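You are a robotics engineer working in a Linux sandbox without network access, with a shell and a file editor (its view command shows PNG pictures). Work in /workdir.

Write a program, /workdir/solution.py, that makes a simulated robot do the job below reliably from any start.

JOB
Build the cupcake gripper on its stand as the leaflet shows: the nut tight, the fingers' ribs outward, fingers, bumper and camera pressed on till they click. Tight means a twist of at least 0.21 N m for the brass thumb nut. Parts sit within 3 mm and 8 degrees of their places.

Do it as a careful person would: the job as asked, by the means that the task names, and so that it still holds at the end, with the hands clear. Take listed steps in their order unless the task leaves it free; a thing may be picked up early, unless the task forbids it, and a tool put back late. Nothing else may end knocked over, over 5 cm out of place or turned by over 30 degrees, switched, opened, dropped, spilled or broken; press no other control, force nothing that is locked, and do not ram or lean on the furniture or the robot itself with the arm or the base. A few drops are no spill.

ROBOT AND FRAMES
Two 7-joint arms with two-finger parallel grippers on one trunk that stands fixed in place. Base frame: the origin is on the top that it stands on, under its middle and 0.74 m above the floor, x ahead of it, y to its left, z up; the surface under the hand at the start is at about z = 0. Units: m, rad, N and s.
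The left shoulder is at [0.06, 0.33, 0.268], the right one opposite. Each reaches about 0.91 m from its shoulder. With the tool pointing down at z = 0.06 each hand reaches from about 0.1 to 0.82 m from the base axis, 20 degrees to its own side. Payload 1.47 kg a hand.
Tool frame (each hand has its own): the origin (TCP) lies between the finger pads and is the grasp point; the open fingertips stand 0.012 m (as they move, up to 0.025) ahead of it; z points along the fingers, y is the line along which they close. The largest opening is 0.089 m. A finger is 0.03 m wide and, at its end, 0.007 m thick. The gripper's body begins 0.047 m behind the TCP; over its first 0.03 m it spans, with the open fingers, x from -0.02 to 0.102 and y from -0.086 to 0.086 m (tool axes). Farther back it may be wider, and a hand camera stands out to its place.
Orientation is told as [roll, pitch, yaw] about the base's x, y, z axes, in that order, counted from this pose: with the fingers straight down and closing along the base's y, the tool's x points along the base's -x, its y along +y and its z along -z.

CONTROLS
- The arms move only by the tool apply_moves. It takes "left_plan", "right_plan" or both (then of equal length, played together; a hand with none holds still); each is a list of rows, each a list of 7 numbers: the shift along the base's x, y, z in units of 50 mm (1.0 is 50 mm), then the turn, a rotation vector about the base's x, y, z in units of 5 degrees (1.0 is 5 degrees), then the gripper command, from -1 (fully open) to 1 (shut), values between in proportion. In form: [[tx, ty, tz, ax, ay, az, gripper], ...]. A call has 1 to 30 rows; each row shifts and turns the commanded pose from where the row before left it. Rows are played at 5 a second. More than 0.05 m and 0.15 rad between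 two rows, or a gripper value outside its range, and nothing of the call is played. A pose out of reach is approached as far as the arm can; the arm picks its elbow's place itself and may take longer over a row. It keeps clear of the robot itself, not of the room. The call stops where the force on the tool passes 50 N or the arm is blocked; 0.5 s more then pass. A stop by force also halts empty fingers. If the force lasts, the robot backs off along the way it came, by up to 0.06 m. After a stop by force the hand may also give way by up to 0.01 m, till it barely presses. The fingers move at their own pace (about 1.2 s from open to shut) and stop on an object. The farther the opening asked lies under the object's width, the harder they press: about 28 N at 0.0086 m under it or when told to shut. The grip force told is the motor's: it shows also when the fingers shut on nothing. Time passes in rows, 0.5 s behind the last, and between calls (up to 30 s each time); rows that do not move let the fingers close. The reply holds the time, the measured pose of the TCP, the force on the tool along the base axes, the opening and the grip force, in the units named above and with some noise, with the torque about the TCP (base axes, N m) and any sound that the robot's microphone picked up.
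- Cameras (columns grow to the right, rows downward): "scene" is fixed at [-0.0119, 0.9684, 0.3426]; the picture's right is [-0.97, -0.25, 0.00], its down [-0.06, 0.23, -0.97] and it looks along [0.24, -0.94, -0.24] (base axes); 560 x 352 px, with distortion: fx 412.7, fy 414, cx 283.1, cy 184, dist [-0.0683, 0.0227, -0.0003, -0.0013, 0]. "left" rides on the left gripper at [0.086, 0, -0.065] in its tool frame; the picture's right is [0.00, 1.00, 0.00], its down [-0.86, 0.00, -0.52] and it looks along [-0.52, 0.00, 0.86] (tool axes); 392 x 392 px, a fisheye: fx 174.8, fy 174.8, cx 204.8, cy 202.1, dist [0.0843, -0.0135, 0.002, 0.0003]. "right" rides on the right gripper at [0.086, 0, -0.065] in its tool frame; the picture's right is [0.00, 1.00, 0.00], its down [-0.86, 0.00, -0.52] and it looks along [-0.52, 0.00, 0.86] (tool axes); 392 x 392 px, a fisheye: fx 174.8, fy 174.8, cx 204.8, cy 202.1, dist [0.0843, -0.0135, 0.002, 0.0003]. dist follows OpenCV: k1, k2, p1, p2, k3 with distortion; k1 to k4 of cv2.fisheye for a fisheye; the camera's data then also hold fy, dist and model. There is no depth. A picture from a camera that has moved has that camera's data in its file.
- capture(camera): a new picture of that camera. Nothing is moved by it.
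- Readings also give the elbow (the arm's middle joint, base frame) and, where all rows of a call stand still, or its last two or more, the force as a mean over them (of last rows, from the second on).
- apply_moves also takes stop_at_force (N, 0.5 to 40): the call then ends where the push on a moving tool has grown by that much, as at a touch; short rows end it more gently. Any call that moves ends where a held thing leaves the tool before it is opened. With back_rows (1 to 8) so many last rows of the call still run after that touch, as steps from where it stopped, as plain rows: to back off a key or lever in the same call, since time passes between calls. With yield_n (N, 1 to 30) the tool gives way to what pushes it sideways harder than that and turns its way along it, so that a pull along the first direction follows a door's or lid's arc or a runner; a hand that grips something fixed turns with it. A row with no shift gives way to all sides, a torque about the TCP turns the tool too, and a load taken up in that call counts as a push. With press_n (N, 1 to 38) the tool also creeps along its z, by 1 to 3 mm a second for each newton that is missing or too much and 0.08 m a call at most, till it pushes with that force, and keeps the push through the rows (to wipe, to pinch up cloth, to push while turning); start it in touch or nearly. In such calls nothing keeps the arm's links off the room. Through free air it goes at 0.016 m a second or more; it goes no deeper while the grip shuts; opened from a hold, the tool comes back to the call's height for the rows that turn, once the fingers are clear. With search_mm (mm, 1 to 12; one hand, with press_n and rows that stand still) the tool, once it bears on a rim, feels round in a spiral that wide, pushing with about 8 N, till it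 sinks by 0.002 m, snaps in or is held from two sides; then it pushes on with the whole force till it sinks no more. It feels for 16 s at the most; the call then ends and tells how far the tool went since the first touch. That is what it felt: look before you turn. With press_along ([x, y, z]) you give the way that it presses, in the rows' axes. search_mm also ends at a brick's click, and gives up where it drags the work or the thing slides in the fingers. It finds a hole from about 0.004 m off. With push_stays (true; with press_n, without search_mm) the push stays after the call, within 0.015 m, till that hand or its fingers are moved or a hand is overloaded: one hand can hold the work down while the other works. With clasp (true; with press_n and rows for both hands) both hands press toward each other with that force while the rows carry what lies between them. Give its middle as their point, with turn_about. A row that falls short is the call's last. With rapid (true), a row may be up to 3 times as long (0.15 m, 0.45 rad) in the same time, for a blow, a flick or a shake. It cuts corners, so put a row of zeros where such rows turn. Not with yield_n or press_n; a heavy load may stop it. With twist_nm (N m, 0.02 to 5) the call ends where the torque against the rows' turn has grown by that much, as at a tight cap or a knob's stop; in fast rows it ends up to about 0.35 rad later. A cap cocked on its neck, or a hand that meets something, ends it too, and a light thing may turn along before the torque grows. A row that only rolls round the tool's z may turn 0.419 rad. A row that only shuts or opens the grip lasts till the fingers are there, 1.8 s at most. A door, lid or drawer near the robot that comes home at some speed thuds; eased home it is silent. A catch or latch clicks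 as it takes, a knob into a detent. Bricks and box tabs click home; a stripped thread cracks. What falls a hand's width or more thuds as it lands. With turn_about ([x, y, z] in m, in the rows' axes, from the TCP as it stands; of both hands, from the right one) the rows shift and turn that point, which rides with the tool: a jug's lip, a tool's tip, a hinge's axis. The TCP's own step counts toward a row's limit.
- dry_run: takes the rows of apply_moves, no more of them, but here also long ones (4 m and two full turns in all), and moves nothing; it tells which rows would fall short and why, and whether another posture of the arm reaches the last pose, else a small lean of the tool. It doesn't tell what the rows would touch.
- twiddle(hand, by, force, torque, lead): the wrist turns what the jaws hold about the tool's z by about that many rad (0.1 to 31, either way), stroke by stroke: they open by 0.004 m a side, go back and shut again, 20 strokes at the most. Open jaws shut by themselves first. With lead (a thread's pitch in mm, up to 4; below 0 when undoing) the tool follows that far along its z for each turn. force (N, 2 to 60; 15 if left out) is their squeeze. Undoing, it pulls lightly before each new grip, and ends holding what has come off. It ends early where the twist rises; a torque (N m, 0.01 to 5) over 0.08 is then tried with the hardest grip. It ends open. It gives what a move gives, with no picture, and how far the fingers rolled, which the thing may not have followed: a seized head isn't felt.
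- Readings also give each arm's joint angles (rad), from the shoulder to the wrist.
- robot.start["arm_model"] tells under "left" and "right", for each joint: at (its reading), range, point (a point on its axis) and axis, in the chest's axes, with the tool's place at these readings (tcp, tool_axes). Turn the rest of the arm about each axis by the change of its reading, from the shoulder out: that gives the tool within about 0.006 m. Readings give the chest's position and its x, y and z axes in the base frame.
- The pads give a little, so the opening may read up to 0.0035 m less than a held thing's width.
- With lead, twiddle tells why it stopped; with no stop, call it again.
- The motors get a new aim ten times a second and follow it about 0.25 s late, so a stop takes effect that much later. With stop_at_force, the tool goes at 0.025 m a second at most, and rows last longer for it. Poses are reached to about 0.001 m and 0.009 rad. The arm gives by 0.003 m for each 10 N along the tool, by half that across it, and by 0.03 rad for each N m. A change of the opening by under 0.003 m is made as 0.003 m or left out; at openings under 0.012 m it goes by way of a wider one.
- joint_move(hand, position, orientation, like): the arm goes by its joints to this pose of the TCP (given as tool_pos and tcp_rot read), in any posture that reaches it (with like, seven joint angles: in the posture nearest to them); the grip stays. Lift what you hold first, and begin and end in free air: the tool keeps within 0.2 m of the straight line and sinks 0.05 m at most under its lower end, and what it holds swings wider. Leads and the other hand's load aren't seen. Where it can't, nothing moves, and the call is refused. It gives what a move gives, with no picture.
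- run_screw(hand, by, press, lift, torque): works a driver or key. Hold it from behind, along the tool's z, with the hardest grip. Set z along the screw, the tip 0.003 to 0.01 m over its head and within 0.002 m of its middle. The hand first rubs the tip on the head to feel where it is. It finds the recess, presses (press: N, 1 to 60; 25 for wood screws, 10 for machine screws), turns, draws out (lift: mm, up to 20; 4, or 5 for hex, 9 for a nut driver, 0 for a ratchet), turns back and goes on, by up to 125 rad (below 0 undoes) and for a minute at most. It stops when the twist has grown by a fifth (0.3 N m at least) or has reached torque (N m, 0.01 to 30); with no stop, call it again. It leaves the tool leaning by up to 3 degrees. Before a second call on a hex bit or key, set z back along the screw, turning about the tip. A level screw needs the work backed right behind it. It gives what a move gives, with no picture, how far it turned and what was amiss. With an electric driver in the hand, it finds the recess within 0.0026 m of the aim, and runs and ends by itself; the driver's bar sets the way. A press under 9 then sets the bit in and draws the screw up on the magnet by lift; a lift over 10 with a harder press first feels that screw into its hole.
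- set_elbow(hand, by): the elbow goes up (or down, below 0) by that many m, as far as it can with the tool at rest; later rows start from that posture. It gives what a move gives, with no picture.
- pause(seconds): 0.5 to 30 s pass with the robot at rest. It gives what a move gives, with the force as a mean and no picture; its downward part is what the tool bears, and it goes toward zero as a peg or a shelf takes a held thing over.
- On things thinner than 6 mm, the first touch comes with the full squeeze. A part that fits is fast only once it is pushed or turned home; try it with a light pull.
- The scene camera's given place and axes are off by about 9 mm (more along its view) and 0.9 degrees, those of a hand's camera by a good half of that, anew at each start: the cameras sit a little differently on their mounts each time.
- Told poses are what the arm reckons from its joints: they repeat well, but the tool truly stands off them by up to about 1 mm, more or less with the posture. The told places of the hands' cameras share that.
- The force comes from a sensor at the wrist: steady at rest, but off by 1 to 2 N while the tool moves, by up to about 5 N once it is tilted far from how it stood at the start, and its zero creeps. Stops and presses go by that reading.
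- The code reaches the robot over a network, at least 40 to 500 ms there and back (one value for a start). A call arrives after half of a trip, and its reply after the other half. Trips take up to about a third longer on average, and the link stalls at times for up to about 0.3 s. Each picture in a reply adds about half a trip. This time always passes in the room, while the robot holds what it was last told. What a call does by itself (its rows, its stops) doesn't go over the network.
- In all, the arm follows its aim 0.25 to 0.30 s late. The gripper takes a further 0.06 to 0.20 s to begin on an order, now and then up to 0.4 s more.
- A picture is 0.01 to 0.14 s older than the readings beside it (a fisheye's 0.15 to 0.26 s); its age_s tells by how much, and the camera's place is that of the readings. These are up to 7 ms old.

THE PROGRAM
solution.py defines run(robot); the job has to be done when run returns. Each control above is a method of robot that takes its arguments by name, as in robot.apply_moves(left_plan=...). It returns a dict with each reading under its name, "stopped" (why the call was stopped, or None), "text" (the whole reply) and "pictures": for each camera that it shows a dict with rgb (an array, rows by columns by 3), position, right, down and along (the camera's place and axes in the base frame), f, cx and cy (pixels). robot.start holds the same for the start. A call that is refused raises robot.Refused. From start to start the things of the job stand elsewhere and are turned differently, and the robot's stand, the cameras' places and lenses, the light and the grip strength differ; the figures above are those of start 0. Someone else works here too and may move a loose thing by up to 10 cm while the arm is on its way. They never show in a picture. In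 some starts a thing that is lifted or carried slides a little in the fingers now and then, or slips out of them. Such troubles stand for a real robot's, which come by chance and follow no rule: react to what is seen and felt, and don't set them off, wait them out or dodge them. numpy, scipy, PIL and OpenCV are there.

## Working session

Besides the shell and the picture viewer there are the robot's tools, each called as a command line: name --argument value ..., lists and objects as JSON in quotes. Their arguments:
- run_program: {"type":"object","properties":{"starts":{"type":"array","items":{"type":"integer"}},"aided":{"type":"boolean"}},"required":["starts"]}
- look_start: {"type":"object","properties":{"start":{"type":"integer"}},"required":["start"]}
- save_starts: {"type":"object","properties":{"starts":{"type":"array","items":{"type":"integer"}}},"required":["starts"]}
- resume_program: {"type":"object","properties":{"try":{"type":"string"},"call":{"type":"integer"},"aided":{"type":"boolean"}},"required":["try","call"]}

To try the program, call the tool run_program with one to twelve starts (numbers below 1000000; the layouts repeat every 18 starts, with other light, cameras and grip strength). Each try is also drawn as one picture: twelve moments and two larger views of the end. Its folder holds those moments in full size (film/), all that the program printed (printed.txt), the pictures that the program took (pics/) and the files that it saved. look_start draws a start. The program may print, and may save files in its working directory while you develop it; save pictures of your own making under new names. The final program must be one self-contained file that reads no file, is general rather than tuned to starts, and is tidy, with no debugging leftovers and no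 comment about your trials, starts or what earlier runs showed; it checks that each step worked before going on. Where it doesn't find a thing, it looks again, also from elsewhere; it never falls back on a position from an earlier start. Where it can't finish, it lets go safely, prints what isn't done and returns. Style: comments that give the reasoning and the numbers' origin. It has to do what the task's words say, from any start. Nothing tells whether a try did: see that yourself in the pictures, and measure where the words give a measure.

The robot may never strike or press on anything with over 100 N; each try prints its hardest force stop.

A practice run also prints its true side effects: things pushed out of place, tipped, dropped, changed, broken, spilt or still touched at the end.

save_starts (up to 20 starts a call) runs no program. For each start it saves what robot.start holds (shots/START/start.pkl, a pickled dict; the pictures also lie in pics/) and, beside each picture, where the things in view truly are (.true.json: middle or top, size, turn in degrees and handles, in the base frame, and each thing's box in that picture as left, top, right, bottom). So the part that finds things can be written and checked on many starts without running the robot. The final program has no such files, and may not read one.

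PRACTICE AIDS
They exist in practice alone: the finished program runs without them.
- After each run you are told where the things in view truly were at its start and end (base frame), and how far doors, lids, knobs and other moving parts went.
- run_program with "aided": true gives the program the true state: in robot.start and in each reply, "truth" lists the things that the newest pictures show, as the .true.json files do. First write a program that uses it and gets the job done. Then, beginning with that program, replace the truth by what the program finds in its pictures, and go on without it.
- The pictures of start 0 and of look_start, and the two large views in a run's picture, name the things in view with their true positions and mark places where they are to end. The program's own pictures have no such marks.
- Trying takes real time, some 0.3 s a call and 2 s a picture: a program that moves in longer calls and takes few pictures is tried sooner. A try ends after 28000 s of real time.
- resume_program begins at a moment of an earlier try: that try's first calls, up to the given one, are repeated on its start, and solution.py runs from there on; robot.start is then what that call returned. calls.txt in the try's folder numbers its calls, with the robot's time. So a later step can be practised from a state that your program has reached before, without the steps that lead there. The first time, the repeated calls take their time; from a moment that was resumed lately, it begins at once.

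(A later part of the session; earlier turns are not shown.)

```bash
cd /workdir; cat src/25_kinds.py src/30_view.py src/35_fit.py
```

```text
class Pinch:
    """A way to take a part: the line that the jaws close along, a point on it between the
    pads, the width, and the half sizes of the patch of the part that the pads may bear on."""

    def __init__(self, axis, point, width, patch, reads=None, worth=1.0, wedged=False):
        self.axis, self.point, self.width = unit(axis), np.array(point) * MM, width * MM
        self.reads = (reads or width) * MM      # the opening that is told while it is held
        self.worth, self.wedged = worth, wedged
        across = unit(np.cross(self.axis, EZ)) if abs(self.axis[2]) < 0.9 else EX
        grid = np.array(list(itertools.product(np.linspace(-1, 1, 9), repeat=2))) * patch * MM
        self.patch = grid @ np.array([across, np.cross(across, self.axis)])


def round_pinches(height, width, half_length, reads=None):
    """Across a round part, every 15 degrees."""
    return [Pinch(turn(a * EZ) @ EY, (0, 0, height), width, (0.5, half_length), reads)
            for a in np.arange(0, 180, 15) * DEG]


class Kind:
    """A kind of part. Its rests are the frames in which it can lie on a level top, the
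    upright one first; `laid_out` are directions of it that may point down when it is laid out."""

    def __init__(self, name, count, shape, paints, period, laid_out, pinches):
        self.name, self.count, self.shape, self.paints = name, count, shape, paints
        self.period, self.pinches = period, pinches      # it looks the same turned by period; 0: round
        self.skin = shape.skin(5 * MM)
        weights = [p.hull.volume for p in shape.pieces]
        self.mass_centre = np.average([p.middle for p in shape.pieces], axis=0, weights=weights)
        self.rests = self.stable_frames()
        self.usual = [self.rest_of(frame(levelling(down))) for down in laid_out]

    def stable_frames(self):
        """A face of the hull is a rest where any tilt of up to 15 degrees lifts the centre of mass."""
        arms, downs = self.shape.corners - self.mass_centre, [-EZ]
        reversible = len({p.paint for p in self.shape.pieces}) == 1 and self.name != 'bumper'
        too_flat = self.shape.corners[:, 2].max() < self.shape.radius / 2       # to stay on its edge
        tilts = np.array([turn(by * DEG * turn(a * EZ) @ EX) @ -EZ
                          for a in np.arange(0, 360, 10) * DEG for by in (0.5, 15)])
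        for down in ConvexHull(arms).equations[:, :3]:
            if self.period == 0:
                down = np.array([np.hypot(down[0], down[1]), 0, down[2]])
                steady = abs(down[2]) < 0.01 or abs(down[2]) > 0.99
            else:
                steady = (arms @ (tilts @ levelling(down)).T).max(0).min() > (arms @ down).max()
            if steady and not too_flat and not (reversible and down[2] > 0.9) \
                    and max(down @ d for d in downs) < 0.98:
                downs.append(down)
        rots = [levelling(d) for d in downs]
        return [frame(r, (0, 0, -(self.shape.corners @ r[2]).min())) for r in rots]

    def rest_of(self, pose):
        downs = np.array([r[2, :3] for r in self.rests])
        if self.period == 0:
            return int(np.argmin(abs(downs[:, 2] - pose[2, 2])))
        return int(np.argmax(downs @ pose[2, :3]))

    def twin(self, pose, old):
        """Of the poses that look the same as one, the nearest to an older one."""
        angle = rotation_between(pose, old) @ pose[:3, 2]
        return pose @ flat(0, 0, angle - (wrap(angle, self.period) if self.period else 0))

    def lying(self, rest, spot, yaw, level=0.0):
        """Its frame in a rest, with its middle over a spot."""
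        pose = flat(0, 0, yaw, level) @ self.rests[rest]
        return shifted(pose, [*(spot[:2] - carried(pose, self.shape.middle)[0, :2]), 0])


KINDS = {k.name: k for k in (
    # Across a diagonal the pads wedge into the corners between the hub's arms and centre it.
    Kind('hub', 1, HUB, ['orange'], 90 * DEG, [-EZ],
         [Pinch((s, 1, 0), (0, 0, 7.5), 78, (15, 7.5), wedged=True) for s in (1, -1)]
         + [Pinch(turn(a * EZ) @ EY, turn(a * EZ) @ (46, 0, 7.5), 34, (15, 7.5), worth=0.6)
            for a in np.arange(4) * 90 * DEG]),
    Kind('mount', 4, MOUNT, ['white'], 360 * DEG, [-EZ],
         [Pinch(EY, (0, 0, 21), 23.5, (13, 8)), Pinch(EX, (0, 0, 34), 12, (4, 3.5), worth=0.4),
          Pinch(EX, (-2.75, 0, 18.5), 50.5, (4, 4), worth=0.5), Pinch(EZ, (0, 0, 19), 38, (6, 4), worth=0.6)]),
    Kind('disc', 1, DISC, ['red'], 0, [-EZ], round_pinches(4.5, 56, 4.5)),
    Kind('nut', 1, NUT, ['brass'], 0, [-EZ],
         round_pinches(11, 29.2, 5) + [Pinch(EZ, (0, 0, 8), 16, (7, 7), worth=0.7)]),
    Kind('bumper', 1, BUMPER, ['green'], 0, [-EZ],
         round_pinches(8.5, 32, 8.5) + [Pinch(EZ, (0, 0, 8.5), 17, (10, 10), worth=0.7)]),
    # The fingers' rubber gives by 6 mm in the grip.
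    Kind('finger', 4, FINGER, ['blue', 'cool'], 360 * DEG, [EY, -EY],
         [Pinch(EY, (-3, 0, 42), 20, (8, 18), reads=14), Pinch(EX, (0, 0, 7), 24, (12, 6), reads=18),
          Pinch((1, 0, 0.12), (-3, 0, 34), 18, (10, 12), reads=12.5, worth=0.5),
          Pinch(EZ, (-8, 0, 38.5), 77.5, (4, 10), reads=72, worth=0.1)]),
    Kind('camera', 1, CAMERA, ['black', 'grey'], 0, [EX],
         round_pinches(18.5, 24, 18) + [Pinch(EZ, (0, 0, 21.5), 43, (6, 6), worth=0.5)]))}


class Part(Thing):
    """A part of the job, as far as it is known."""

    def __init__(self, kind, pose, seen_from):
        super().__init__(kind.shape, pose)
        self.kind, self.seen_from = kind, seen_from      # how far off the camera was
        self.fitted = False
        self.handled = False        # then it may lie in any rest
        self.slides = 0             # how often it was seen to have slid in the jaws


# --------------------------------------------------------------------------
# Pictures
# --------------------------------------------------------------------------

class View:
    """A picture of a hand's fisheye, with the camera's frame (right, down, along)."""

    def __init__(self, picture, correction=np.eye(4)):
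        self.data = picture
        self.rgb = np.asarray(picture['rgb'], np.float32)
        self.told = frame(np.column_stack([picture[k] for k in ('right', 'down', 'along')]),
                          picture['position'])
        self.pose = self.told @ correction
        self.own = []               # the robot's moving parts, as they stood
        self.table = self.table_colour()

    @property
    def eye(self):
        return self.pose[:3, 3]

    def pixels(self, points, pose=None):
        pose = self.pose if pose is None else pose
        rays = (points - pose[:3, 3]) @ pose[:3, :3]
        across = np.hypot(rays[..., 0], rays[..., 1]) + 1e-12
        angle = np.arctan2(across, rays[..., 2])
        bent = angle * np.polyval([*self.data['dist'][::-1], 1], angle ** 2) / across
        return np.stack([self.data['cx'] + self.data['f'] * bent * rays[..., 0],
                         self.data['cy'] + self.data['fy'] * bent * rays[..., 1]], -1)

    def colours(self, points):
        """The colours in which a grid of points appears, and where the lens shows them at all."""
        spots = self.pixels(points).astype(np.float32)
        radius = np.hypot(spots[..., 0] - self.data['cx'], spots[..., 1] - self.data['cy'])
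        # The round picture of the lens fades out from about 198 px off its middle.
        shown = (radius < 197) & (spots > 1).all(-1) & (spots < np.array(self.rgb.shape[1::-1]) - 2).all(-1)
        return cv2.remap(self.rgb, spots, None, cv2.INTER_CUBIC).clip(0), shown

    def table_colour(self):
        """The brown of the table top. All colours are judged against it, which takes
        out the light and the camera's cast."""
        spread = np.linspace(-1.2, 1.2, 50) * max(self.eye[2], 0.2)
        ground = np.stack([*np.meshgrid(spread, spread), np.zeros((50, 50))], -1) + self.eye * (1, 1, 0)
        rgb, shown = self.colours(ground)
        red, green, blue = rgb.transpose(2, 0, 1)
        brown = shown & (green > 45) & (abs(red - 1.27 * green) < 0.17 * green) \
            & (abs(blue - 0.76 * green) < 0.13 * green)
        return np.median(rgb[brown if brown.sum() > 30 else shown], axis=0) + 1e-3


class Patch:
    """What a view shows around a point, redrawn on a plane through that point."""

    def __init__(self, view, centre, half, size, level=False):
        self.view, self.centre, self.size, self.step = view, np.array(centre), size, 2 * half / size
        along = -EZ if level else unit(centre - view.eye)
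        right = EX if level else unit(np.cross(view.pose[:3, 1], along))
        self.axes = np.column_stack([right, np.cross(along, right), along])
        self.foot = (self.centre - view.eye) @ self.axes
        rows, cols = np.indices((size, size))
        self.rgb, self.shown = view.colours(self.points(cols, rows))

    def points(self, cols, rows):
        offsets = (np.stack([cols, rows], -1) - (self.size - 1) / 2) * self.step
        return self.centre + offsets @ self.axes[:, :2].T

    def spots(self, points):
        """Columns and rows of points; those that aren't in front are left out."""
        rays = (points - self.view.eye) @ self.axes
        rays = rays[rays[:, 2] > 0.02 * self.foot[2]]
        return (rays[:, :2] * self.foot[2] / rays[:, 2:] - self.foot[:2]) / self.step + (self.size - 1) / 2

    def fill(self, image, points, colour, zoom=1):
        spots = (self.spots(points) + 0.5) * zoom - 0.5
        if len(spots) > 2:
            outline = cv2.convexHull(np.round(spots.clip(-2e4, 2e4) * 16).astype(np.int32))
            cv2.fillConvexPoly(image, outline, colour, shift=4)

    def cover(self, things, margin, counts=lambda piece, top: True):
        """The mask of what the things' pieces hide, widened by a margin. They are drawn from
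        low to high, so a piece that doesn't count clears the mask where it lies over others."""
        mask = np.zeros((self.size, self.size), np.uint8)
        outlines = [(carried(thing.pose, piece.dots), piece) for thing in things for piece in thing.shape.pieces]
        for points, piece in sorted(outlines, key=lambda outline: outline[0][:, 2].max()):
            self.fill(mask, points, int(counts(piece, points[:, 2].max())))
        return cv2.distanceTransform(1 - mask, cv2.DIST_L2, 3) * self.step <= margin

    def draw(self, shape, pose, paints):
        """Which share of each pixel shows each paint of a shape (drawn three times as fine)."""
        image = np.zeros((3 * self.size, 3 * self.size, len(paints)), np.uint8)
        eye = (self.view.eye - pose[:3, 3]) @ pose[:3, :3]
        for piece in sorted(shape.pieces, key=lambda p: -np.linalg.norm(p.middle - eye)):
            self.fill(image, carried(pose, piece.corners), [255 * shows_as(piece.paint, p) for p in paints], 3)
        small = cv2.resize(image, (self.size, self.size), interpolation=cv2.INTER_AREA)
        return small.reshape(self.size, self.size, -1).astype(np.float32) / 255

    def evidence(self, paint):
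        """How surely each pixel shows a paint, from 0 to 1."""
        rgb = self.rgb / self.view.table
        # In a glint on brass the red is cut off at 255; it is really about as strong as the green.
        glint = (self.rgb[..., 0] > 235) & (self.rgb[..., 2] < 0.7 * self.rgb[..., 1])
        rgb[glint, 0] = rgb[glint, :2].max(-1)
        light = rgb.mean(-1)
        tint = (rgb[..., 0] - rgb[..., 1] + 1j * (rgb[..., 2] - rgb[..., 1])) / (light + 0.02)
        if paint == 'table':
            return ramp(abs(tint - GREY / 5), 0.2, 0.12) * ramp(light, 0.3, 0.45)
        if paint in TINTS:
            share = tint / TINTS[paint][0]      # 0 on the table, 1 on the paint
            off_hue = abs(np.angle(share)) / DEG - TINTS[paint][1]
            return ramp(share.real, 0.25, 0.75) * ramp(off_hue, 6, -6) * ramp(light, 0.15, 0.3)
        # Glare greys the table too, by up to half: grey counts from the table's own nearby.
        share = tint / GREY
        bare = self.shown & (abs(share - 0.2) < 0.45) & (light > 0.6)
        reach = 0.015 / self.step
        glare = blurred(bare * share.real, reach) / (blurred(bare, reach) + 0.02)
        grey = ramp((share.real - glare) / (1 - glare), 0.3, 0.75) * ramp(abs(np.angle(share)) / DEG, 55, 40)
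        dark = ramp(light, 0.45, 0.3)       # near black the hue is noise; no shadow is as dark
        if paint == 'cool':
            return np.maximum(grey, dark)
        not_blue = ramp(share.real, 2.3, 1.7)       # the fingers' blue lies on beyond grey
        if paint == 'white':
            return not_blue * grey * ramp(light, 0.5, 0.75)
        return not_blue * np.maximum(grey * (ramp(light, 0.95, 0.7) if paint == 'black' else 1), dark)


# A paint's tint is red less green and (imaginary) blue less green, over the mean of the
# three, with the table's colour as 1, 1, 1. With it, the degrees that its hue may stray.
TINTS = {'orange': (0.49 - 0.43j, 23), 'red': (1.1 + 0.02j, 22), 'green': (-0.79 - 0.51j, 35),
         'blue': (-0.57 + 0.62j, 35), 'brass': (0.06 - 0.62j, 23)}
GREY = -0.165 + 0.21j
GREYS = ('white', 'metal', 'black')


def shows_as(paint, sought):
    return paint in {'grey': GREYS, 'cool': (*GREYS, 'blue')}.get(sought, (sought,))


def ramp(value, none, full):
    return np.clip((value - none) / (full - none), 0, 1).astype(np.float32)


def blurred(image, sigma):
    return cv2.GaussianBlur(image.astype(np.float32), (0, 0), sigma).reshape(image.shape)


# --------------------------------------------------------------------------
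# Finding a shape's pose: draw it, and move it till it covers its paint in the pictures
# --------------------------------------------------------------------------

class Sight:
    """One picture's evidence for some paints around a place. Pixels don't count where another
    thing could hide the shape (it reaches above `level`) or be taken for it."""

    def __init__(self, view, centre, half, paints, others, level=0.0, size=None):
        pixel = np.linalg.norm(centre - view.eye) / view.data['f']
        self.patch = Patch(view, centre, half, size or int(np.clip(2.4 * half / pixel, 48, 128)))
        self.paints, self.softness = paints, 0.9 * pixel / self.patch.step
        self.evidence = np.dstack([self.patch.evidence(p) for p in paints])
        free = self.patch.shown & ~self.patch.cover(view.own, 2 * MM + 2 * pixel)

        def disturbs(paint):
            alike = 'grey' if paint in GREYS else paint
            return lambda piece, top: top > level + 3 * MM or shows_as(piece.paint, alike)
        self.weight = np.dstack([free & ~self.patch.cover(others, 0.5 * MM + 1.5 * pixel, disturbs(p))
                                 for p in paints]).astype(np.float32)

    def drawn(self, shape, pose):
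        return blurred(self.patch.draw(shape, pose, self.paints), self.softness)

    def misfit(self, shape, pose):
        return self.weight * (self.drawn(shape, pose) - self.evidence)

    def agreement(self, shape, pose):
        """How well the shape covers its paint (1 at best), and which share of it can be seen."""
        drawn = self.drawn(shape, pose)
        near = self.weight * (blurred(drawn.max(-1), 3 * MM / self.patch.step) > 0.05)[..., None]
        both = (near * drawn * self.evidence).sum()
        return (2 * both / ((near * (drawn ** 2 + self.evidence ** 2)).sum() + 1e-6),
                (self.weight * drawn).sum() / (drawn.sum() + 1e-6))

    def best_shift(self, shape, pose):
        """The pose moved over the table to where it covers most paint, and what it gains."""
        reach = self.patch.size // 4
        gain = np.pad(self.weight * (2 * self.evidence - 1), ((reach, reach), (reach, reach), (0, 0)))
        scores = cv2.matchTemplate(gain, self.patch.draw(shape, pose, self.paints), cv2.TM_CCORR)
        row, col = np.unravel_index(scores.argmax(), scores.shape)
        middle, eye = carried(pose, shape.middle), self.patch.view.eye
        ray = self.patch.points(*(self.patch.spots(middle)[0] + (col - reach, row - reach))) - eye
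        return shifted(pose, eye + ray * (middle[0, 2] - eye[2]) / ray[2] - middle[0]), scores.max()


ON_TABLE = np.eye(6)[[0, 1, 5]]     # freedoms as (shift, turn): along x and y, about z


def refine(sights, shape, pose, freedoms=ON_TABLE):
    """Gauss-Newton steps on the misfit, first widely blurred. Gives the pose and its cost."""
    step = 0.7 * max(s.patch.step for s in sights)
    scaled = freedoms * step * np.repeat([1, 1.5 / shape.radius], 3)

    def moved(start, amounts):
        twist, middle = amounts @ scaled, carried(start, shape.middle)[0]
        return frame(turn(twist[3:]), middle + twist[:3]) @ shifted(start, -middle)

    def misfit(at, blur):
        return np.concatenate([blurred(s.misfit(shape, at), blur).ravel() for s in sights])

    for blur in (2.5, 0.7):
        error = misfit(pose, blur)
        for _ in range(8):
            slopes = np.array([misfit(moved(pose, a), blur) - misfit(moved(pose, -a), blur)
                               for a in np.eye(len(scaled))]) / 2
            normal = slopes @ slopes.T
            amounts = -np.linalg.solve(normal + (0.003 * normal.max() + 1e-6) * np.eye(len(scaled)), slopes @ error)
            trial = moved(pose, amounts.clip(-5, 5))
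            trial_error = misfit(trial, blur)
            if trial_error @ trial_error >= error @ error:
                break
            pose, error = trial, trial_error
            if abs(amounts).max() < 0.08:
                break
    return pose, float(error @ error)


def freedoms_of(kind, pose):
    return ON_TABLE[:2] if kind.period == 0 and abs(pose[2, 2]) > 0.9 else ON_TABLE


def identify(sights, kind, spot, rests, level=0.0):
    """The best pose of a part near a spot, over the given rests and all turns, and its cost."""
    trials = []
    for rest in rests:
        on_end = abs(kind.rests[rest][2, 2]) > 0.9
        period = kind.period if on_end and kind.period < 6 else 360 * DEG
        for yaw in np.arange(0, max(period, 0.01), 15 * DEG):
            pose, gain = sights[0].best_shift(kind.shape, kind.lying(rest, spot, yaw, level))
            trials.append((-gain, rest, yaw, pose))
    chosen = []
    for _, rest, yaw, pose in sorted(trials, key=lambda t: t[0]):
        rivals = [y for r, y, _ in chosen if r == rest]
        if len(rivals) < (3 if len(rests) < 3 else 2) and all(abs(wrap(yaw - y)) > 50 * DEG for y in rivals):
            chosen.append((rest, yaw, pose))
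    return min((refine(sights, kind.shape, pose, freedoms_of(kind, pose)) for _, _, pose in chosen),
               key=lambda result: result[1])
```

```bash
cd /workdir; cat src/40_finders.py src/45_scene.py
```

```text
# --------------------------------------------------------------------------
# Finding the stand, the leaflet and the board
# --------------------------------------------------------------------------

ROBOT_BODY = [Thing(MAST, np.eye(4))] + [Thing(COLUMN, flat(0.06, y, 0)) for y in (0.33, -0.33)]


def map_of(view, height, step, known, margin=4 * MM):
    """A view as a map on a level plane, and where nothing known stands in the way on it."""
    half = 1.5 * (view.eye[2] - height)     # out to 56 degrees from straight down
    patch = Patch(view, np.array([*view.eye[:2], height]), half, int(2 * half / step), level=True)
    return patch, patch.shown & ~patch.cover(view.own + known, margin)


def plate_guesses(view):
    """Grey spots of the plate's size with the table around them, as (score, place)."""
    patch, free = map_of(view, PLATE_TOP, 4 * MM, ROBOT_BODY, 15 * MM)
    radius = np.hypot(*np.indices((81, 81)) - 40) * patch.step
    core, ring = radius < 0.07, abs(radius - 0.135) < 0.02      # the plate's corners are at 0.107
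    grey = np.where(free, patch.evidence('grey'), 0.5).astype(np.float32)
    scores = cv2.filter2D(grey, -1, core / core.sum() - ring / ring.sum(), borderType=cv2.BORDER_REPLICATE)
    peaks = np.argwhere((scores == ndimage.maximum_filter(scores, 41)) & (scores > 0.45))
    return [(scores[row, col], patch.points(col, row)) for row, col in peaks]


def hole_spots(view, centre):
    """The middles of the small dark spots around a place, on the plane of the plate's top."""
    patch = Patch(view, np.array([*centre[:2], PLATE_TOP]), 0.14, 400, level=True)
    light = blurred(patch.rgb.mean(-1), 1)
    depth = 1 - light / (cv2.morphologyEx(light, cv2.MORPH_CLOSE, np.ones((15, 15))) + 1)
    peak = ndimage.maximum_filter(depth, 15)
    labels, count = ndimage.label((depth > 0.5 * peak) & (peak > 0.15))
    usable = patch.shown & ~patch.cover(view.own, 8 * MM)
    spots = []
    for index, where in enumerate(ndimage.find_objects(labels), 1):
        blob = labels[where] == index
        # The holes are about 5 mm wide.
        if 10 < blob.sum() * (patch.step / MM) ** 2 < 50 and max(blob.shape) < 13 and usable[where].all():
            row, col = ndimage.center_of_mass(depth[where] * blob)
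            spots.append(patch.points(col + where[1].start, row + where[0].start))
    return np.array(spots).reshape(-1, 3)


def hole_grid(spots):
    """The plate's frame (x toward some corner) from the spots, or None. The camera's height
    may be 7 % off before it is calibrated, so the pitch is sought too, and given as a share."""
    if len(spots) < 40:
        return None
    places = spots[:, 0] + 1j * spots[:, 1]
    steps = (HOLE_PITCH * np.arange(0.9, 1.1, 0.01)[:, None] * np.exp(1j * np.arange(0, 90, 0.5) * DEG)).ravel()
    counted = places / steps[:, None]
    phases = np.exp(2j * np.pi * counted.real).mean(1), np.exp(2j * np.pi * counted.imag).mean(1)
    best = np.argmax(np.minimum(abs(phases[0]), abs(phases[1])))
    offset = (np.angle(phases[0][best]) + 1j * np.angle(phases[1][best])) / (2 * np.pi)
    index = np.round(counted[best] - offset)
    index = index[abs(counted[best] - offset - index) < 0.2]
    if len(index) < 40:
        return None
    # The 12 x 12 window that holds most holes must be the only one, or a rim row is unseen.
    start = np.round(index.mean()) + 0.5 + 0.5j
    middles = (start + np.arange(-4, 4)[:, None] + 1j * np.arange(-4, 4)).ravel()
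    off = index - middles[:, None]
    counts = (np.maximum(abs(off.real), abs(off.imag)) < 6).sum(1)
    if counts.max() < 40 or counts.max() - np.sort(counts)[-2] < 3:
        return None
    middle = (middles[counts.argmax()] + offset) * steps[best]
    return flat(middle.real, middle.imag, np.angle(steps[best]) + 45 * DEG), abs(steps[best]) / HOLE_PITCH


def holes_at(spots, plate, scale=1.0):
    """Which spots are holes, and those holes' true places in the stand's frame."""
    square = turn(45 * DEG * EZ)
    index = (carried(inverse(plate), spots) @ square.T)[:, :2] / (HOLE_PITCH * scale)
    nearest = np.floor(index) + 0.5
    good = (abs(index - nearest).max(1) < 0.2) & (abs(nearest).max(1) < 6) & (abs(nearest).min(1) < 5)
    return good, np.column_stack([nearest[good] * HOLE_PITCH, np.full(good.sum(), PLATE_TOP)]) @ square


def calibrate(views, centre):
    """A hand camera sits up to 15 mm and a degree off its told place. Its error and the
    plate's frame follow together from the holes as seen from several sides.
    Gives (correction, plate, holes seen by each view), or None."""
    seen, first = [], None
    for view in views:
        spots = hole_spots(view, centre)
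        grid = hole_grid(spots)
        if grid:
            first = grid[0] if first is None else first
            yaw = yaw_of(first) + wrap(yaw_of(grid[0]) - yaw_of(first), 90 * DEG)
            good, holes = holes_at(spots, flat(*grid[0][:2, 3], yaw), grid[1])
            seen.append((view, holes, view.pixels(spots[good])))
    if len(seen) < 3:
        return None

    def errors(x):
        mount, plate = frame(turn(x[3:6]), x[:3]), flat(*x[6:])
        return [view.pixels(carried(plate, holes), view.told @ mount) - pixels for view, holes, pixels in seen]

    x = np.array([0, 0, 0, 0, 0, 0, *first[:2, 3], yaw_of(first)])
    while len(seen) >= 3:
        x = least_squares(lambda x: np.concatenate(errors(x), axis=None), x, loss='soft_l1', f_scale=0.5, x_scale='jac').x
        sizes = [np.median(np.linalg.norm(e, axis=1)) for e in errors(x)]
        if max(sizes) < 1.5:        # pixels; a grid counted a row off is 10 or more out
            sides = np.array([view.told[:2, 0] for view, _, _ in seen])
            aside = np.array([(x[6:8] - view.told[:2, 3]) @ view.told[:2, 0] for view, _, _ in seen])
            if np.linalg.norm(sides.mean(0)) > 0.6 or np.ptp(aside) < 0.07:
                return None         # too much alike to tell the camera's error from the plate's place
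            return frame(turn(x[3:6]), x[:3]), flat(*x[6:]), [(view, holes) for view, holes, _ in seen]
        del seen[int(np.argmax(sizes))]
    return None


def bracket_side(plate, seen):
    """The stand's frame: of the plate's four turns, the one whose bracket hides no hole that was seen."""
    def clashes(stand):
        count = 0
        for view, holes in seen:
            holes = carried(plate, holes)
            crossings = holes + (view.eye - holes) * (BRACKET.middle[2] - PLATE_TOP) / (view.eye[2] - PLATE_TOP)
            count += (Thing(Shape(BRACKET), stand).distance(crossings) < 0).sum()
        return count
    return min((plate @ flat(0, 0, k * 90 * DEG) for k in range(4)), key=clashes)


def find_leaflet(views, stand):
    """The leaflet faces the stand, so the nearest point of the largest pale area is on its foot."""
    known, best = ROBOT_BODY + [stand], (0, None)
    for view in views:
        patch, free = map_of(view, 0, 5 * MM, known, 20 * MM)
        labels, count = ndimage.label(ndimage.binary_opening(free & (patch.evidence('white') > 0.5), iterations=4))
        for index in range(1, count + 1):
            points = patch.points(*np.nonzero(labels == index)[::-1]) - stand.pose[:3, 3]
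            away = np.linalg.norm(points, axis=1)
            area = (away < 0.4).sum() * patch.step ** 2
            if area > max(best[0], 0.015):
                best = area, points[away < away.min() + 15 * MM].mean(0)
    if best[1] is None:
        return None
    pose = flat(*(stand.pose[:2, 3] + best[1][:2]), np.arctan2(best[1][1], best[1][0]))
    sights = [Sight(view, pose[:3, 3], 0.4, ['white'], known, size=128) for view in views]
    sights = sorted(sights, key=lambda s: -s.agreement(LEAFLET, pose)[1])[:4]
    for _ in range(3):
        pose = refine(sights, LEAFLET, pose)[0]
    return Thing(LEAFLET, pose) if max(s.agreement(LEAFLET, pose)[0] for s in sights) > 0.7 else None


def find_board(views, known):
    """The board differs little from the table in hue: it is matched as a pattern, a third
    brighter than the table, with four dark slots 50 mm apart."""
    best = (0.6, None)
    for view in views:
        patch, free = map_of(view, 15 * MM, 4 * MM, known)
        plain = free & (np.maximum(patch.evidence('orange'), patch.evidence('white')) < 0.5)
        red = np.where(plain, patch.rgb[..., 0] / view.table[0], 1).astype(np.float32)
        red = np.pad(red, 33, constant_values=1)
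        offsets = (np.indices((67, 67))[::-1] - 33).transpose(1, 2, 0) * patch.step @ patch.axes[:2, :2].T
        for yaw in np.arange(0, 180, 5) * DEG:
            along, across = abs(offsets @ turn(yaw * EZ)[:2, :2]).transpose(2, 0, 1) / MM
            slots = (abs(abs(along - 50) - 25) < 6.5) & (across < 9.5)
            pattern = blurred(1 + 0.35 * ((along < 112) & (across < 33)) - 0.9 * slots, 0.7)
            scores = cv2.matchTemplate(red, pattern, cv2.TM_CCOEFF_NORMED)
            row, col = np.unravel_index(scores.argmax(), scores.shape)
            if scores.max() > best[0]:
                best = scores.max(), Thing(BOARD, flat(*patch.points(col, row)[:2], yaw))
    return best[1]


# --------------------------------------------------------------------------
# What is known of the table
# --------------------------------------------------------------------------

CELL = 0.02
CELLS = np.stack(np.meshgrid(np.arange(-0.24, 1.0, CELL), np.arange(-0.8, 0.81, CELL), [0.0], indexing='ij'), -1)[:, :, 0]
SIGHT_RANGE = 0.6       # from farther off the nut is under 8 pixels wide
WORKPLACE = 0.62        # radius about the stand; beyond it are other tables, with other jobs' parts
CLOSE = 0.27            # from nearer than this a part's place is good to 1 or 2 mm


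class Scene:
    """The fixed things and the parts, kept up to date with every picture."""

    def __init__(self):
        self.stand = self.leaflet = self.board = None
        self.parts = []
        self.seen = np.zeros(CELLS.shape[:2], bool)     # searched for parts
        self.bare = np.zeros(CELLS.shape[:2], bool)     # seen to be table top

    def things(self, *without):
        fixed = [self.stand, self.board] + ([self.leaflet, Thing(BENCH, self.leaflet.pose)] if self.leaflet else [])
        return ROBOT_BODY + [t for t in fixed + self.parts if t and t not in without]

    def of_kind(self, kind, fitted=None):
        return [p for p in self.parts if p.kind is kind and fitted in (None, p.fitted)]

    def missing(self):
        return [kind for kind in KINDS.values() if len(self.of_kind(kind)) < kind.count]

    def in_range(self, points):
        return np.linalg.norm((points - self.stand.middle)[..., :2], axis=-1) < WORKPLACE

    def update(self, view):
        if self.board is None:
            self.board = find_board([view], self.things())
        for part in [p for p in self.parts if not p.fitted]:
            if not self.follow(part, view):
                self.parts.remove(part)
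        self.discover(view)

    def sight(self, view, kind, spot, without=None, level=0.0):
        return Sight(view, spot, kind.shape.radius + 0.03, kind.paints, self.things(without), level)

    def follow(self, part, view):
        """Corrects a part's pose by a view; False if that shows it isn't there."""
        kind, distance = part.kind, np.linalg.norm(part.middle - view.eye)
        if distance > SIGHT_RANGE or (part.middle - view.eye) @ view.pose[:3, 2] < 0.3 * distance:
            return True
        sight = self.sight(view, kind, part.middle, part)
        match, visible = sight.agreement(kind.shape, part.pose)
        distance /= min(1, visible + 0.3)       # a view of half of it is worth less
        if visible < 0.4 or distance > max(part.seen_from, 0.2):
            return visible < 0.7 or match > 0.25
        pose = refine([sight], kind.shape, part.pose, freedoms_of(kind, part.pose))[0]
        # From afar a part is easily taken the wrong way round: decide that anew when nearer.
        if sight.agreement(kind.shape, pose)[0] < 0.85 or distance < 0.8 * part.seen_from:
            rests = sorted({kind.rest_of(part.pose), *([] if part.handled else kind.usual)})
            pose = self.recognise(sight, kind, part.middle, rests)
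        if pose is None:
            return visible < 0.7 or match > 0.4
        part.pose, part.seen_from = kind.twin(pose, part.pose), distance
        return True

    def shows_fitted(self, part, view):
        """False if a view shows that a fitted part isn't in its place. It also follows the hub's play."""
        hub = self.of_kind(KINDS['hub'], fitted=True)[0]
        sight = self.sight(view, hub.kind, hub.middle, hub, level=hub.pose[2, 3])
        pose = refine([sight], HUB, hub.pose)[0]
        match, visible = sight.agreement(HUB, pose)
        if match > 0.8 and visible > 0.3 and np.linalg.norm(pose[:3, 3] - hub.pose[:3, 3]) < 3 * MM:
            for rider in [p for p in self.parts if p.fitted and p.kind.name in ('mount', 'finger')]:
                rider.pose = pose @ inverse(hub.pose) @ rider.pose
            hub.pose = pose
        match, visible = self.sight(view, part.kind, part.middle, part, level=part.pose[2, 3] + 0.012).agreement(part.shape, part.pose)
        return match > 0.5 or visible < 0.2

    def recognise(self, sight, kind, spot, rests):
        """The pose of a part near a spot, or None. Other rests must fit clearly better."""
        pose, cost = identify([sight], kind, spot, rests)
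        others = [r for r in range(len(kind.rests)) if r not in rests]
        near = np.linalg.norm(spot - sight.patch.view.eye) < CLOSE
        if others and 0.45 < sight.agreement(kind.shape, pose)[0] < (0.88 if near else 0.7):
            other, other_cost = identify([sight], kind, spot, others)
            pose = other if other_cost < 0.7 * cost else pose
        match, visible = sight.agreement(kind.shape, pose)
        return pose if match > 0.7 and visible > 0.45 else None

    def discover(self, view):
        """Looks for new parts: about as much paint as one or a few would show, with table around it."""
        patch, free = map_of(view, 12 * MM, view.eye[2] / 200, self.things())
        points = patch.points(*np.indices(free.shape)[::-1])
        free &= (np.linalg.norm(points - view.eye, axis=-1) < SIGHT_RANGE) & self.in_range(points)
        table = patch.evidence('table') > 0.5
        self.note_cells(patch, free, table)
        for kind in KINDS.values():
            if len(self.of_kind(kind, fitted=True)) == kind.count:
                continue
            labels, _ = ndimage.label(ndimage.binary_opening(free & (patch.evidence(kind.paints[0]) > 0.5)))
            for index in np.nonzero(np.bincount(labels.ravel())[1:] * patch.step ** 2 > 0.15 * kind.shape.radius ** 2)[0]:
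                blob = labels == index + 1
                away = cv2.distanceTransform((~blob).astype(np.uint8), cv2.DIST_L2, 3) * patch.step
                around = free & (away > 6 * MM) & (away < 25 * MM)
                if blob.sum() * patch.step ** 2 > 10 * kind.shape.radius ** 2 or table[around].sum() < 0.5 * around.sum() + 5:
                    continue
                spot = patch.points(*np.argwhere(blob & free).mean(0)[::-1]) if (blob & free).any() else None
                pose = None if spot is None else self.recognise(self.sight(view, kind, spot), kind, spot, kind.usual)
                if pose is not None and gaps(carried(pose[None], kind.skin), 0, self.things(), table=False)[0] > -8 * MM:
                    self.parts.append(Part(kind, pose, max(np.linalg.norm(spot - view.eye), 0.2)))
                    free &= ~patch.cover(self.parts[-1:], 4 * MM)

    def note_cells(self, patch, free, table):
        cols, rows = np.round(patch.spots(CELLS.reshape(-1, 3) + 12 * MM * EZ)).astype(int).T
        inside = (np.minimum(cols, rows) >= 0) & (np.maximum(cols, rows) < patch.size)
        whole = cv2.distanceTransform(free.astype(np.uint8), cv2.DIST_L2, 3) * patch.step > CELL / 2
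        for cells, mask in ((self.seen, whole), (self.bare, free & table)):
            cells.ravel()[inside] |= mask[rows[inside], cols[inside]]

    def clearance(self, *without):
        """How far each cell is from the nearest thing, up to 0.13 m."""
        points = CELLS.reshape(-1, 1, 3) + 8 * MM * EZ
        return gaps(points, 0, self.things(*without), 0.13, table=False).reshape(CELLS.shape[:2])

    def free_spots(self, part):
        """Other places to set a part down: on the table, with room around them, near the stand."""
        room = self.clearance(part)
        on_table = ndimage.binary_erosion(ndimage.binary_fill_holes(self.bare | (room < 0.04)), iterations=3)
        scores = room - 0.25 * np.linalg.norm(CELLS - self.stand.pose[:3, 3], axis=-1)
        good = on_table & (room > part.kind.shape.radius + 0.015) & (CELLS[..., 0] > 0.15) \
            & (np.linalg.norm(CELLS, axis=-1) < 0.65) & (np.linalg.norm(CELLS - part.middle, axis=-1) > 0.05)
        spots = []
        for cell in CELLS[good][np.argsort(-scores[good])]:
            if len(spots) < 6 and all(np.linalg.norm(cell - spot) > 0.09 for spot in spots):
                spots.append(cell)
        return spots
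```

```bash
cd /workdir; cat src/50_arm.py src/70_body.py
```

```text
# --------------------------------------------------------------------------
# The arms: kinematics, and room to move
# --------------------------------------------------------------------------

FINGERS_DOWN = np.diag([-1.0, 1.0, -1.0])       # the tool's axes at roll, pitch and yaw 0
LIMIT_MARGIN = 0.15     # rad; nearer to a joint's end the arm swings its elbow about


class Arm:
    """One arm as the chain of joint axes in robot.start. All methods take stacks of postures."""

    def __init__(self, start, hand):
        model = start['arm_model'][hand]
        chest = frame(np.array(start['chest axes']).T, start['chest position'])
        self.at = np.array(model['at'])
        self.low, self.high = np.array(model['range']).T + [[LIMIT_MARGIN], [-LIMIT_MARGIN]]
        self.low[3] = 0.55      # the elbow is straight at 0.40
        self.low[5] = 0.2       # the wrist at 0; bent the other way, the camera comes near the forearm
        self.points = carried(chest, np.array(model['point']))
        self.axes = np.array([chest[:3, :3] @ unit(a) for a in model['axis']])
        self.tool = chest @ frame(np.array(model['tool_axes']).T, model['tcp'])
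        self.crosses = np.array([np.cross(np.eye(3), a) for a in self.axes])
        self.shoulder = self.points[0]

    def chain(self, q):
        """The tool's frames, and a point on each joint's axis and that axis."""
        q = np.atleast_2d(q)
        sines, versines = np.sin(q - self.at)[..., None, None], 1 - np.cos(q - self.at)[..., None, None]
        turns = np.eye(3) + sines * self.crosses + versines * (self.crosses @ self.crosses)
        link = np.tile(np.eye(4), (len(q), 1, 1))
        points, axes = np.empty((2, len(q), 7, 3))
        for j in range(7):
            points[:, j], axes[:, j] = carried(link, self.points[j:j + 1])[:, 0], link[:, :3, :3] @ self.axes[j]
            link[:, :3, :3] = link[:, :3, :3] @ turns[:, j]
            link[:, :3, 3] = points[:, j] - link[:, :3, :3] @ self.points[j]
        return link @ self.tool, points, axes

    def reach(self, target, q, rounds, swivel=None):
        """Least-norm steps toward a pose, as the robot's own controller takes them. With
        `swivel`, the spare freedom draws the third joint there. Gives postures and which are good."""
        q = np.array(q, float)
        for done in range(rounds):
            tool, points, axes = self.chain(q)
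            error = np.hstack([target[:3, 3] - tool[:, :3, 3], 0.3 * Rotation.from_matrix(
                target[:3, :3] @ tool[:, :3, :3].transpose(0, 2, 1)).as_rotvec()])
            jacobian = np.concatenate([np.cross(axes, tool[:, None, :3, 3] - points), 0.3 * axes], 2)
            step = np.zeros_like(q)
            if swivel is not None and done < rounds - 6:
                step[:, 2] = 0.5 * (swivel - q[:, 2])
            square = jacobian.transpose(0, 2, 1) @ jacobian + 1e-4 * np.eye(6)
            step += (jacobian @ np.linalg.solve(square, (error - (step[:, None] @ jacobian)[:, 0])[..., None]))[..., 0]
            q += step / np.maximum(1, abs(step).max(1, keepdims=True) / 0.4)
        if swivel is not None:
            q = wrap(q - (self.low + self.high) / 2) + (self.low + self.high) / 2
        return q, (np.linalg.norm(error, axis=1) < MM) & self.allows(q)

    def allows(self, q):
        return ((q > self.low) & (q < self.high)).all(-1)

    def azimuth(self, point):
        """The first joint's angle that faces a point."""
        return np.arctan2(point[1] - self.shoulder[1], point[0] - self.shoulder[0]) * np.sign(self.axes[0, 2])

    def postures(self, target):
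        """Postures for a pose, the most natural first: elbow up, wrist straight, joints off their ends."""
        wrist = target[:3, 3] - 0.247 * target[:3, 2]       # the wrist's axis lies 76 mm beside this
        if np.linalg.norm(wrist - self.shoulder) > 0.73:
            return np.zeros((0, 7))
        seeds = np.array([[self.azimuth(wrist), 0.1, swivel, 1.9, roll, 1.1, 0]
                          for swivel in (0, -0.7, 0.7, -1.4, 1.4) for roll in (0, -1.5, 1.5, 3)])
        tool = self.chain(seeds)[0]
        seeds[:, 6] = np.arctan2(tool[:, :3, 1] @ target[:3, 0], tool[:, :3, 0] @ target[:3, 0])
        seeds[:, 6] *= np.sign(self.axes[6] @ self.tool[:3, 2])
        q, good = self.reach(target, seeds, 30, swivel=seeds[:, 2])
        q = q[good][np.unique(q[good].round(1), axis=0, return_index=True)[1]]
        return q[np.argsort(self.strain(q))]

    def strain(self, q):
        room = np.minimum(q - self.low, self.high - q)
        return abs(q[..., 2]) + 0.5 * abs(q[..., 4]) + 0.1 * abs(q[..., 6]) + 3 * np.maximum(0, 0.4 - room).sum(-1)

    def follow(self, q, poses):
        """The postures that straight moves through these poses lead to from each of q,
        as [pose, q], and which of q get through."""
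        trail, good = [], np.ones(len(q), bool)
        for pose in poses:
            moved, fine = self.reach(pose, q, 5)
            good &= fine & (abs(moved - q).max(1) < 0.4)
            q = moved
            trail.append(q)
        return np.array(trail), good

    def links(self, q):
        """The tool's frames, and the middles of the balls that stand for the links."""
        tool, points, axes = self.chain(q)
        along = ((points[:, 3] - points[:, 4]) * axes[:, 4]).sum(1, keepdims=True)
        bend = points[:, 4] + along * axes[:, 4]            # where the forearm turns onto its axis
        heel = tool[:, :3, 3] - 0.247 * tool[:, :3, 2]
        stretches = ((points[:, 1], points[:, 2], 6), (points[:, 3], bend, 2), (0.8 * bend + 0.2 * points[:, 4], points[:, 4], 7),
                     (heel, points[:, 6], 3))
        return tool, np.concatenate([np.linspace(a, b, n, axis=1) for a, b, n in stretches], axis=1)


# Upper arm, elbow, forearm, wrist.
LINK_RADII = np.array([65] * 6 + [70, 60] + [50] * 6 + [55] + [50, 50, 45]) * MM
UPPER_ARM, FOREARM_ON = slice(0, 6), slice(6, None)
ARMS_APART = 35 * MM     # the robot refuses ways that bring its arms much nearer than this
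LINK_BALL = Shape(rod(55, (-50, 50), 'white', sides=8))

PALM_SKIN = PALM.skin(18 * MM)
JAW_SKINS = JAW.pieces[0].skin(6 * MM), JAW.pieces[1].skin(14 * MM)


def hand_points(opening):
    """Points on the gripper (tool frame) and their radii; the sparse ones have 3 mm to spare."""
    pads, links = (np.vstack([carried(jaw, skin) for jaw in jaw_frames(opening)]) for skin in JAW_SKINS)
    points = np.vstack([pads, links, PALM_SKIN])
    return points, np.where(np.arange(len(points)) < len(pads), 0, 3 * MM)


def gaps(points, radii, things, enough=0.04, table=True):
    """For each set of balls [set, ball], its least distance from the things and the table."""
    radii = np.broadcast_to(radii, points.shape[:2])
    least = np.minimum((points[..., 2] - radii).min(1) if table else np.full(len(points), enough), enough)
    low, high, widest = points.min((0, 1)), points.max((0, 1)), radii.max()
    for thing in things:
        middle, reach = thing.middle, thing.shape.radius + enough
        if np.linalg.norm(middle - middle.clip(low, high)) < reach + widest:
            near = ((points - middle) ** 2).sum(-1) < (reach + radii) ** 2
            np.minimum.at(least, np.nonzero(near)[0], thing.distance(points[near]) - radii[near])
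    return least


def ball_gaps(points, radii, others, other_radii):
    """The same against other balls [set, ball]."""
    squares = (points ** 2).sum(-1)[..., None] + (others ** 2).sum(-1)[:, None] - 2 * points @ others.transpose(0, 2, 1)
    return (np.sqrt(squares.clip(0)) - radii[:, None] - other_radii).min((1, 2))


def straight(a, b, step=0.01, angle=0.08):
    """Poses on the straight way from a to b, without a."""
    twist = rotation_between(a, b)
    shift = b[:3, 3] - a[:3, 3]
    count = max(1, int(np.ceil(max(np.linalg.norm(shift) / step, np.linalg.norm(twist) / angle) - 1e-6)))
    return [frame(turn(t * twist) @ a[:3, :3], a[:3, 3] + t * shift) for t in np.arange(1, count + 1) / count]


def through(poses, step=0.01):
    """Poses along a chain of straight ways, with its start."""
    return np.array([poses[0]] + [p for a, b in zip(poses, poses[1:]) for p in straight(a, b, step)])


class Room:
    """What one arm, with its hand at an opening and perhaps a load, has to keep clear of."""

    def __init__(self, arm, things, opening, load=None, other_arm=None):
        self.arm, self.things, self.other_arm = arm, things, other_arm
        self.points, self.radii = hand_points(opening)
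        # The robot won't bring its hand right up to its own body.
        self.hand, self.hand_radii = self.points[::2], self.radii[::2] + 7 * MM
        if load is not None:
            self.points, self.radii = np.vstack([self.points, load]), np.r_[self.radii, np.zeros(len(load))]

    def hand_gaps(self, tools):
        return np.minimum(gaps(carried(tools, self.points), self.radii, self.things),
                          gaps(carried(tools, self.hand), self.hand_radii, ROBOT_BODY, table=False))

    def body_gaps(self, q):
        """The links against the things, and links and hand against the arms."""
        tool, balls = self.arm.links(q)
        hand, radii = carried(tool, self.hand), self.hand_radii
        least = np.minimum.reduce([
            gaps(balls[:, FOREARM_ON], LINK_RADII[FOREARM_ON], self.things),
            gaps(balls[:, UPPER_ARM], LINK_RADII[UPPER_ARM],
                 [t for t in self.things if np.linalg.norm(t.pose[:2, 3] - self.arm.shoulder[:2]) > 0.02]),
            ball_gaps(hand, radii, balls[:, :12], LINK_RADII[:12] - 10 * MM),
            ball_gaps(balls[:, 13:], LINK_RADII[13:], balls[:, :3], LINK_RADII[:3])])
        if self.other_arm is not None:
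            others, other_radii = self.other_arm
            least = np.minimum(least, ball_gaps(np.hstack([balls, hand]), np.r_[LINK_RADII, radii],
                                                others[None], other_radii + ARMS_APART))
        return least

    def allows(self, q, ends):
        """Which postures keep the hand 30 mm clear, and the links 5 mm. Over one of the `ends`
        (tool, hand's gap, links' gap) that has less, it need only get better by 1 mm for each
        5 mm that the hand goes aside; a turn counts by what it moves 0.1 m away."""
        tools, for_hand, for_links = self.arm.chain(q)[0], 0.03, 5 * MM
        for end, hand_gap, body_gap in ends:
            aside = np.linalg.norm(tools[:, :2, 3] - end[:2, 3], axis=1) \
                + 0.1 * Rotation.from_matrix(tools[:, :3, :3] @ end[:3, :3].T).magnitude()
            for_hand, for_links = np.minimum(for_hand, hand_gap - 2 * MM + aside / 5), min(for_links, body_gap - 2 * MM)
        return (self.hand_gaps(tools) > for_hand) & (self.body_gaps(q) > for_links)

    def is_free(self, a, b, ends):
        """Whether the straight way in joint space is allowed. Most bad ways fail on a coarse first pass."""
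        q = np.linspace(a, b, int(abs(b - a).max() / 0.025) + 5)
        return self.allows(q[2::5], ends).all() and self.allows(q, ends).all()

    def stops(self, q, goal, directions):
        """Postures for a way that begins or ends at q: along straight lines from there, and
        drawn in toward a high posture."""
        tool, stops = self.arm.chain(q)[0][0], []
        for direction in directions:
            trail, _ = self.arm.follow([q], [shifted(tool, far * direction) for far in np.arange(1, 13) * 0.02])
            stops += list(trail[2::3, 0])
        for first, last in ((q[0], q[6]), (q[0], goal[6]), (0.0, q[6])):
            high = np.array([first, *HIGH_POSTURE, last])
            stops += [high, (q + high) / 2]
        return [stop for stop in stops if self.arm.allows(stop)]

    def route(self, start, goal):
        """Postures from start to goal between which the joints can move straight, or None.
        If rising won't get the hand out of a tight spot, it may slant off to any side."""
        both = np.array([start, goal])
        tools = self.arm.chain(both)[0]
        ends = list(zip(tools, self.hand_gaps(tools), self.body_gaps(both)))
        for directions in ([EZ], [EZ] + [turn(a * EZ) @ unit((2, 0, 1)) for a in np.arange(0, 360, 45) * DEG]):
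            stops = np.array(self.stops(start, goal, directions) + self.stops(goal, goal, directions))
            way = self.shortest(np.vstack([both, stops[self.allows(stops, ends)]]), ends)
            if way is not None:
                return way
        return None

    def shortest(self, nodes, ends):
        """The shortest free way from the first posture to the second by way of the others.
        A leg is only checked when a shortest way wants it."""
        lengths = np.linalg.norm((nodes[:, None] - nodes) * (1, 1, 0.7, 0.7, 0.4, 0.4, 0.25), axis=2) + 0.15
        checked = set()
        for _ in range(400):
            before = dijkstra(lengths, indices=0, return_predecessors=True)[1]
            if before[1] < 0:
                return None
            way = [1]
            while way[0]:
                way.insert(0, before[way[0]])
            for i, j in zip(way, way[1:]):
                if (i, j) not in checked and not self.is_free(nodes[i], nodes[j], ends):
                    lengths[i, j] = lengths[j, i] = np.inf
                    break
                checked.add((i, j))
            else:
                return nodes[way]
        return None


# Joints 2 to 6 with the fingers down, 0.4 m up: drawn in to 0.3 m from the shoulder, and
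# 0.42 m out, where the elbow doesn't stand back toward the other arm.
HIGH_POSTURE = [-0.6, 0, 2.05, 0, 1.69]
IDLE_POSTURE = [-0.1, 0, 1.6, 0, 1.7]


# --------------------------------------------------------------------------
# The robot's calls, in frames
# --------------------------------------------------------------------------

class Body:
    """Each arm's told poses are off by about 1 mm; `bias` brings both into one frame at the stand."""

    def __init__(self, robot):
        self.robot, self.reading = robot, robot.start
        self.arms = {hand: Arm(robot.start, hand) for hand in HANDS}
        self.asked = dict.fromkeys(HANDS, OPEN)     # the openings last asked for
        self.correction = dict.fromkeys(HANDS, np.eye(4))
        self.bias = dict.fromkeys(HANDS, np.zeros(3))
        self.clicked = False

    def call(self, name, **arguments):
        self.reading = getattr(self.robot, name)(**arguments)
        self.clicked |= any(line.startswith('heard') and ('snap' in line or 'click' in line)
                            for line in self.reading['text'].splitlines())
        return self.reading['stopped']

    def tool(self, hand):
        rot = Rotation.from_euler('xyz', self.reading[hand + '_tcp_rot']).as_matrix() @ FINGERS_DOWN
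        return frame(rot, self.reading[hand + '_tool_pos'] - self.bias[hand])

    def joints(self, hand):
        return np.array(self.reading[hand + '_joint angles'])

    def width(self, hand):
        return self.reading[hand + '_width']

    def squeeze(self, hand):
        return self.reading[hand + '_grasp_force']

    def off(self, hand, pose):
        """How far the tool is from a pose, a turn counting by what it moves 0.06 m away."""
        tool = self.tool(hand)
        return max(np.linalg.norm(tool[:3, 3] - pose[:3, 3]), 0.06 * np.linalg.norm(rotation_between(tool, pose)))

    def play(self, hand, twists, **options):
        """Plays rows of (shift, turn) in m and rad; gives why it stopped early, or None."""
        grip = float(np.clip(1 - 2 * self.asked[hand] / OPEN, -1, 1))
        rows = [[*map(float, twist / np.repeat([0.05, 5 * DEG], 3)), grip] for twist in twists]
        for first in range(0, len(rows), 30):
            stopped = self.call('apply_moves', **{hand + '_plan': rows[first:first + 30]}, **options)
            if stopped:
                return stopped
        return None

    def move(self, hand, *poses, step=0.015, **options):
        """Straight moves from pose to pose. A last row at rest lets the arm, which lags by 0.3 s, catch up."""
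        way = through([self.tool(hand), *poses], step)
        twists = [np.r_[b[:3, 3] - a[:3, 3], rotation_between(a, b)] for a, b in zip(way, way[1:])]
        return self.play(hand, twists + [np.zeros(6)], **options)

    def settle(self, hand, pose, **options):
        """A move ends up to 1.5 mm off; one or two more bring that to about 0.5 mm."""
        for _ in range(3):
            stopped = self.move(hand, pose, **options)
            if stopped or self.off(hand, pose) < 0.6 * MM:
                break
        return stopped

    def set_jaws(self, hand, opening):
        if opening != self.asked[hand]:
            self.asked[hand] = opening
            self.play(hand, np.zeros((3, 6)))

    def swing(self, hand, posture):
        """Moves the joints to a posture, in legs so short that the robot takes each straight.
        Gives why it stopped early, or None."""
        start = self.joints(hand)
        for q in np.linspace(start, posture, int(abs(posture - start)[:6].max() / 0.9) + 2)[1:]:
            tools = self.arms[hand].chain(np.linspace(self.joints(hand), q, 9)[1:])[0]
            angles = Rotation.from_matrix(tools[-1, :3, :3] @ FINGERS_DOWN).as_euler('xyz')
            try:
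                stopped = self.call('joint_move', hand=hand, position=(tools[-1, :3, 3] + self.bias[hand]).tolist(),
                                    orientation=angles.tolist(), like=q.tolist())
            except self.robot.Refused:
                # Moves by the joints are refused with wide margins: lead the tool along the same way.
                stopped = self.move(hand, *tools, stop_at_force=15) or (self.off(hand, tools[-1]) > 0.01 and 'it fell short')
            if stopped:
                return stopped
        return None

    def balls(self, hand, posture):
        """An arm with its open hand as balls: (middles, radii)."""
        tool, balls = self.arms[hand].links(posture)
        points = carried(tool[0], hand_points(OPEN)[0][::6])
        return np.vstack([balls[0], points]), np.r_[LINK_RADII, np.full(len(points), 15 * MM)]

    def view(self, hand, picture=None):
        """A new picture of a hand's camera (or one of this moment), with the robot's own parts marked."""
        view = View(picture or self.robot.capture(camera=hand)['pictures'][hand])
        view.hand = hand
        for side in HANDS:
            view.own += gripper_things(self.tool(side), self.width(side), BARE_PALM if side == hand else PALM)
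            view.own += [Thing(LINK_BALL, frame(pos=p)) for p in self.arms[side].links(self.joints(side))[1][0, :16]]
        return self.corrected(view)

    def corrected(self, view):
        view.pose = shifted(view.told @ self.correction[view.hand], -self.bias[view.hand])
        return view
```

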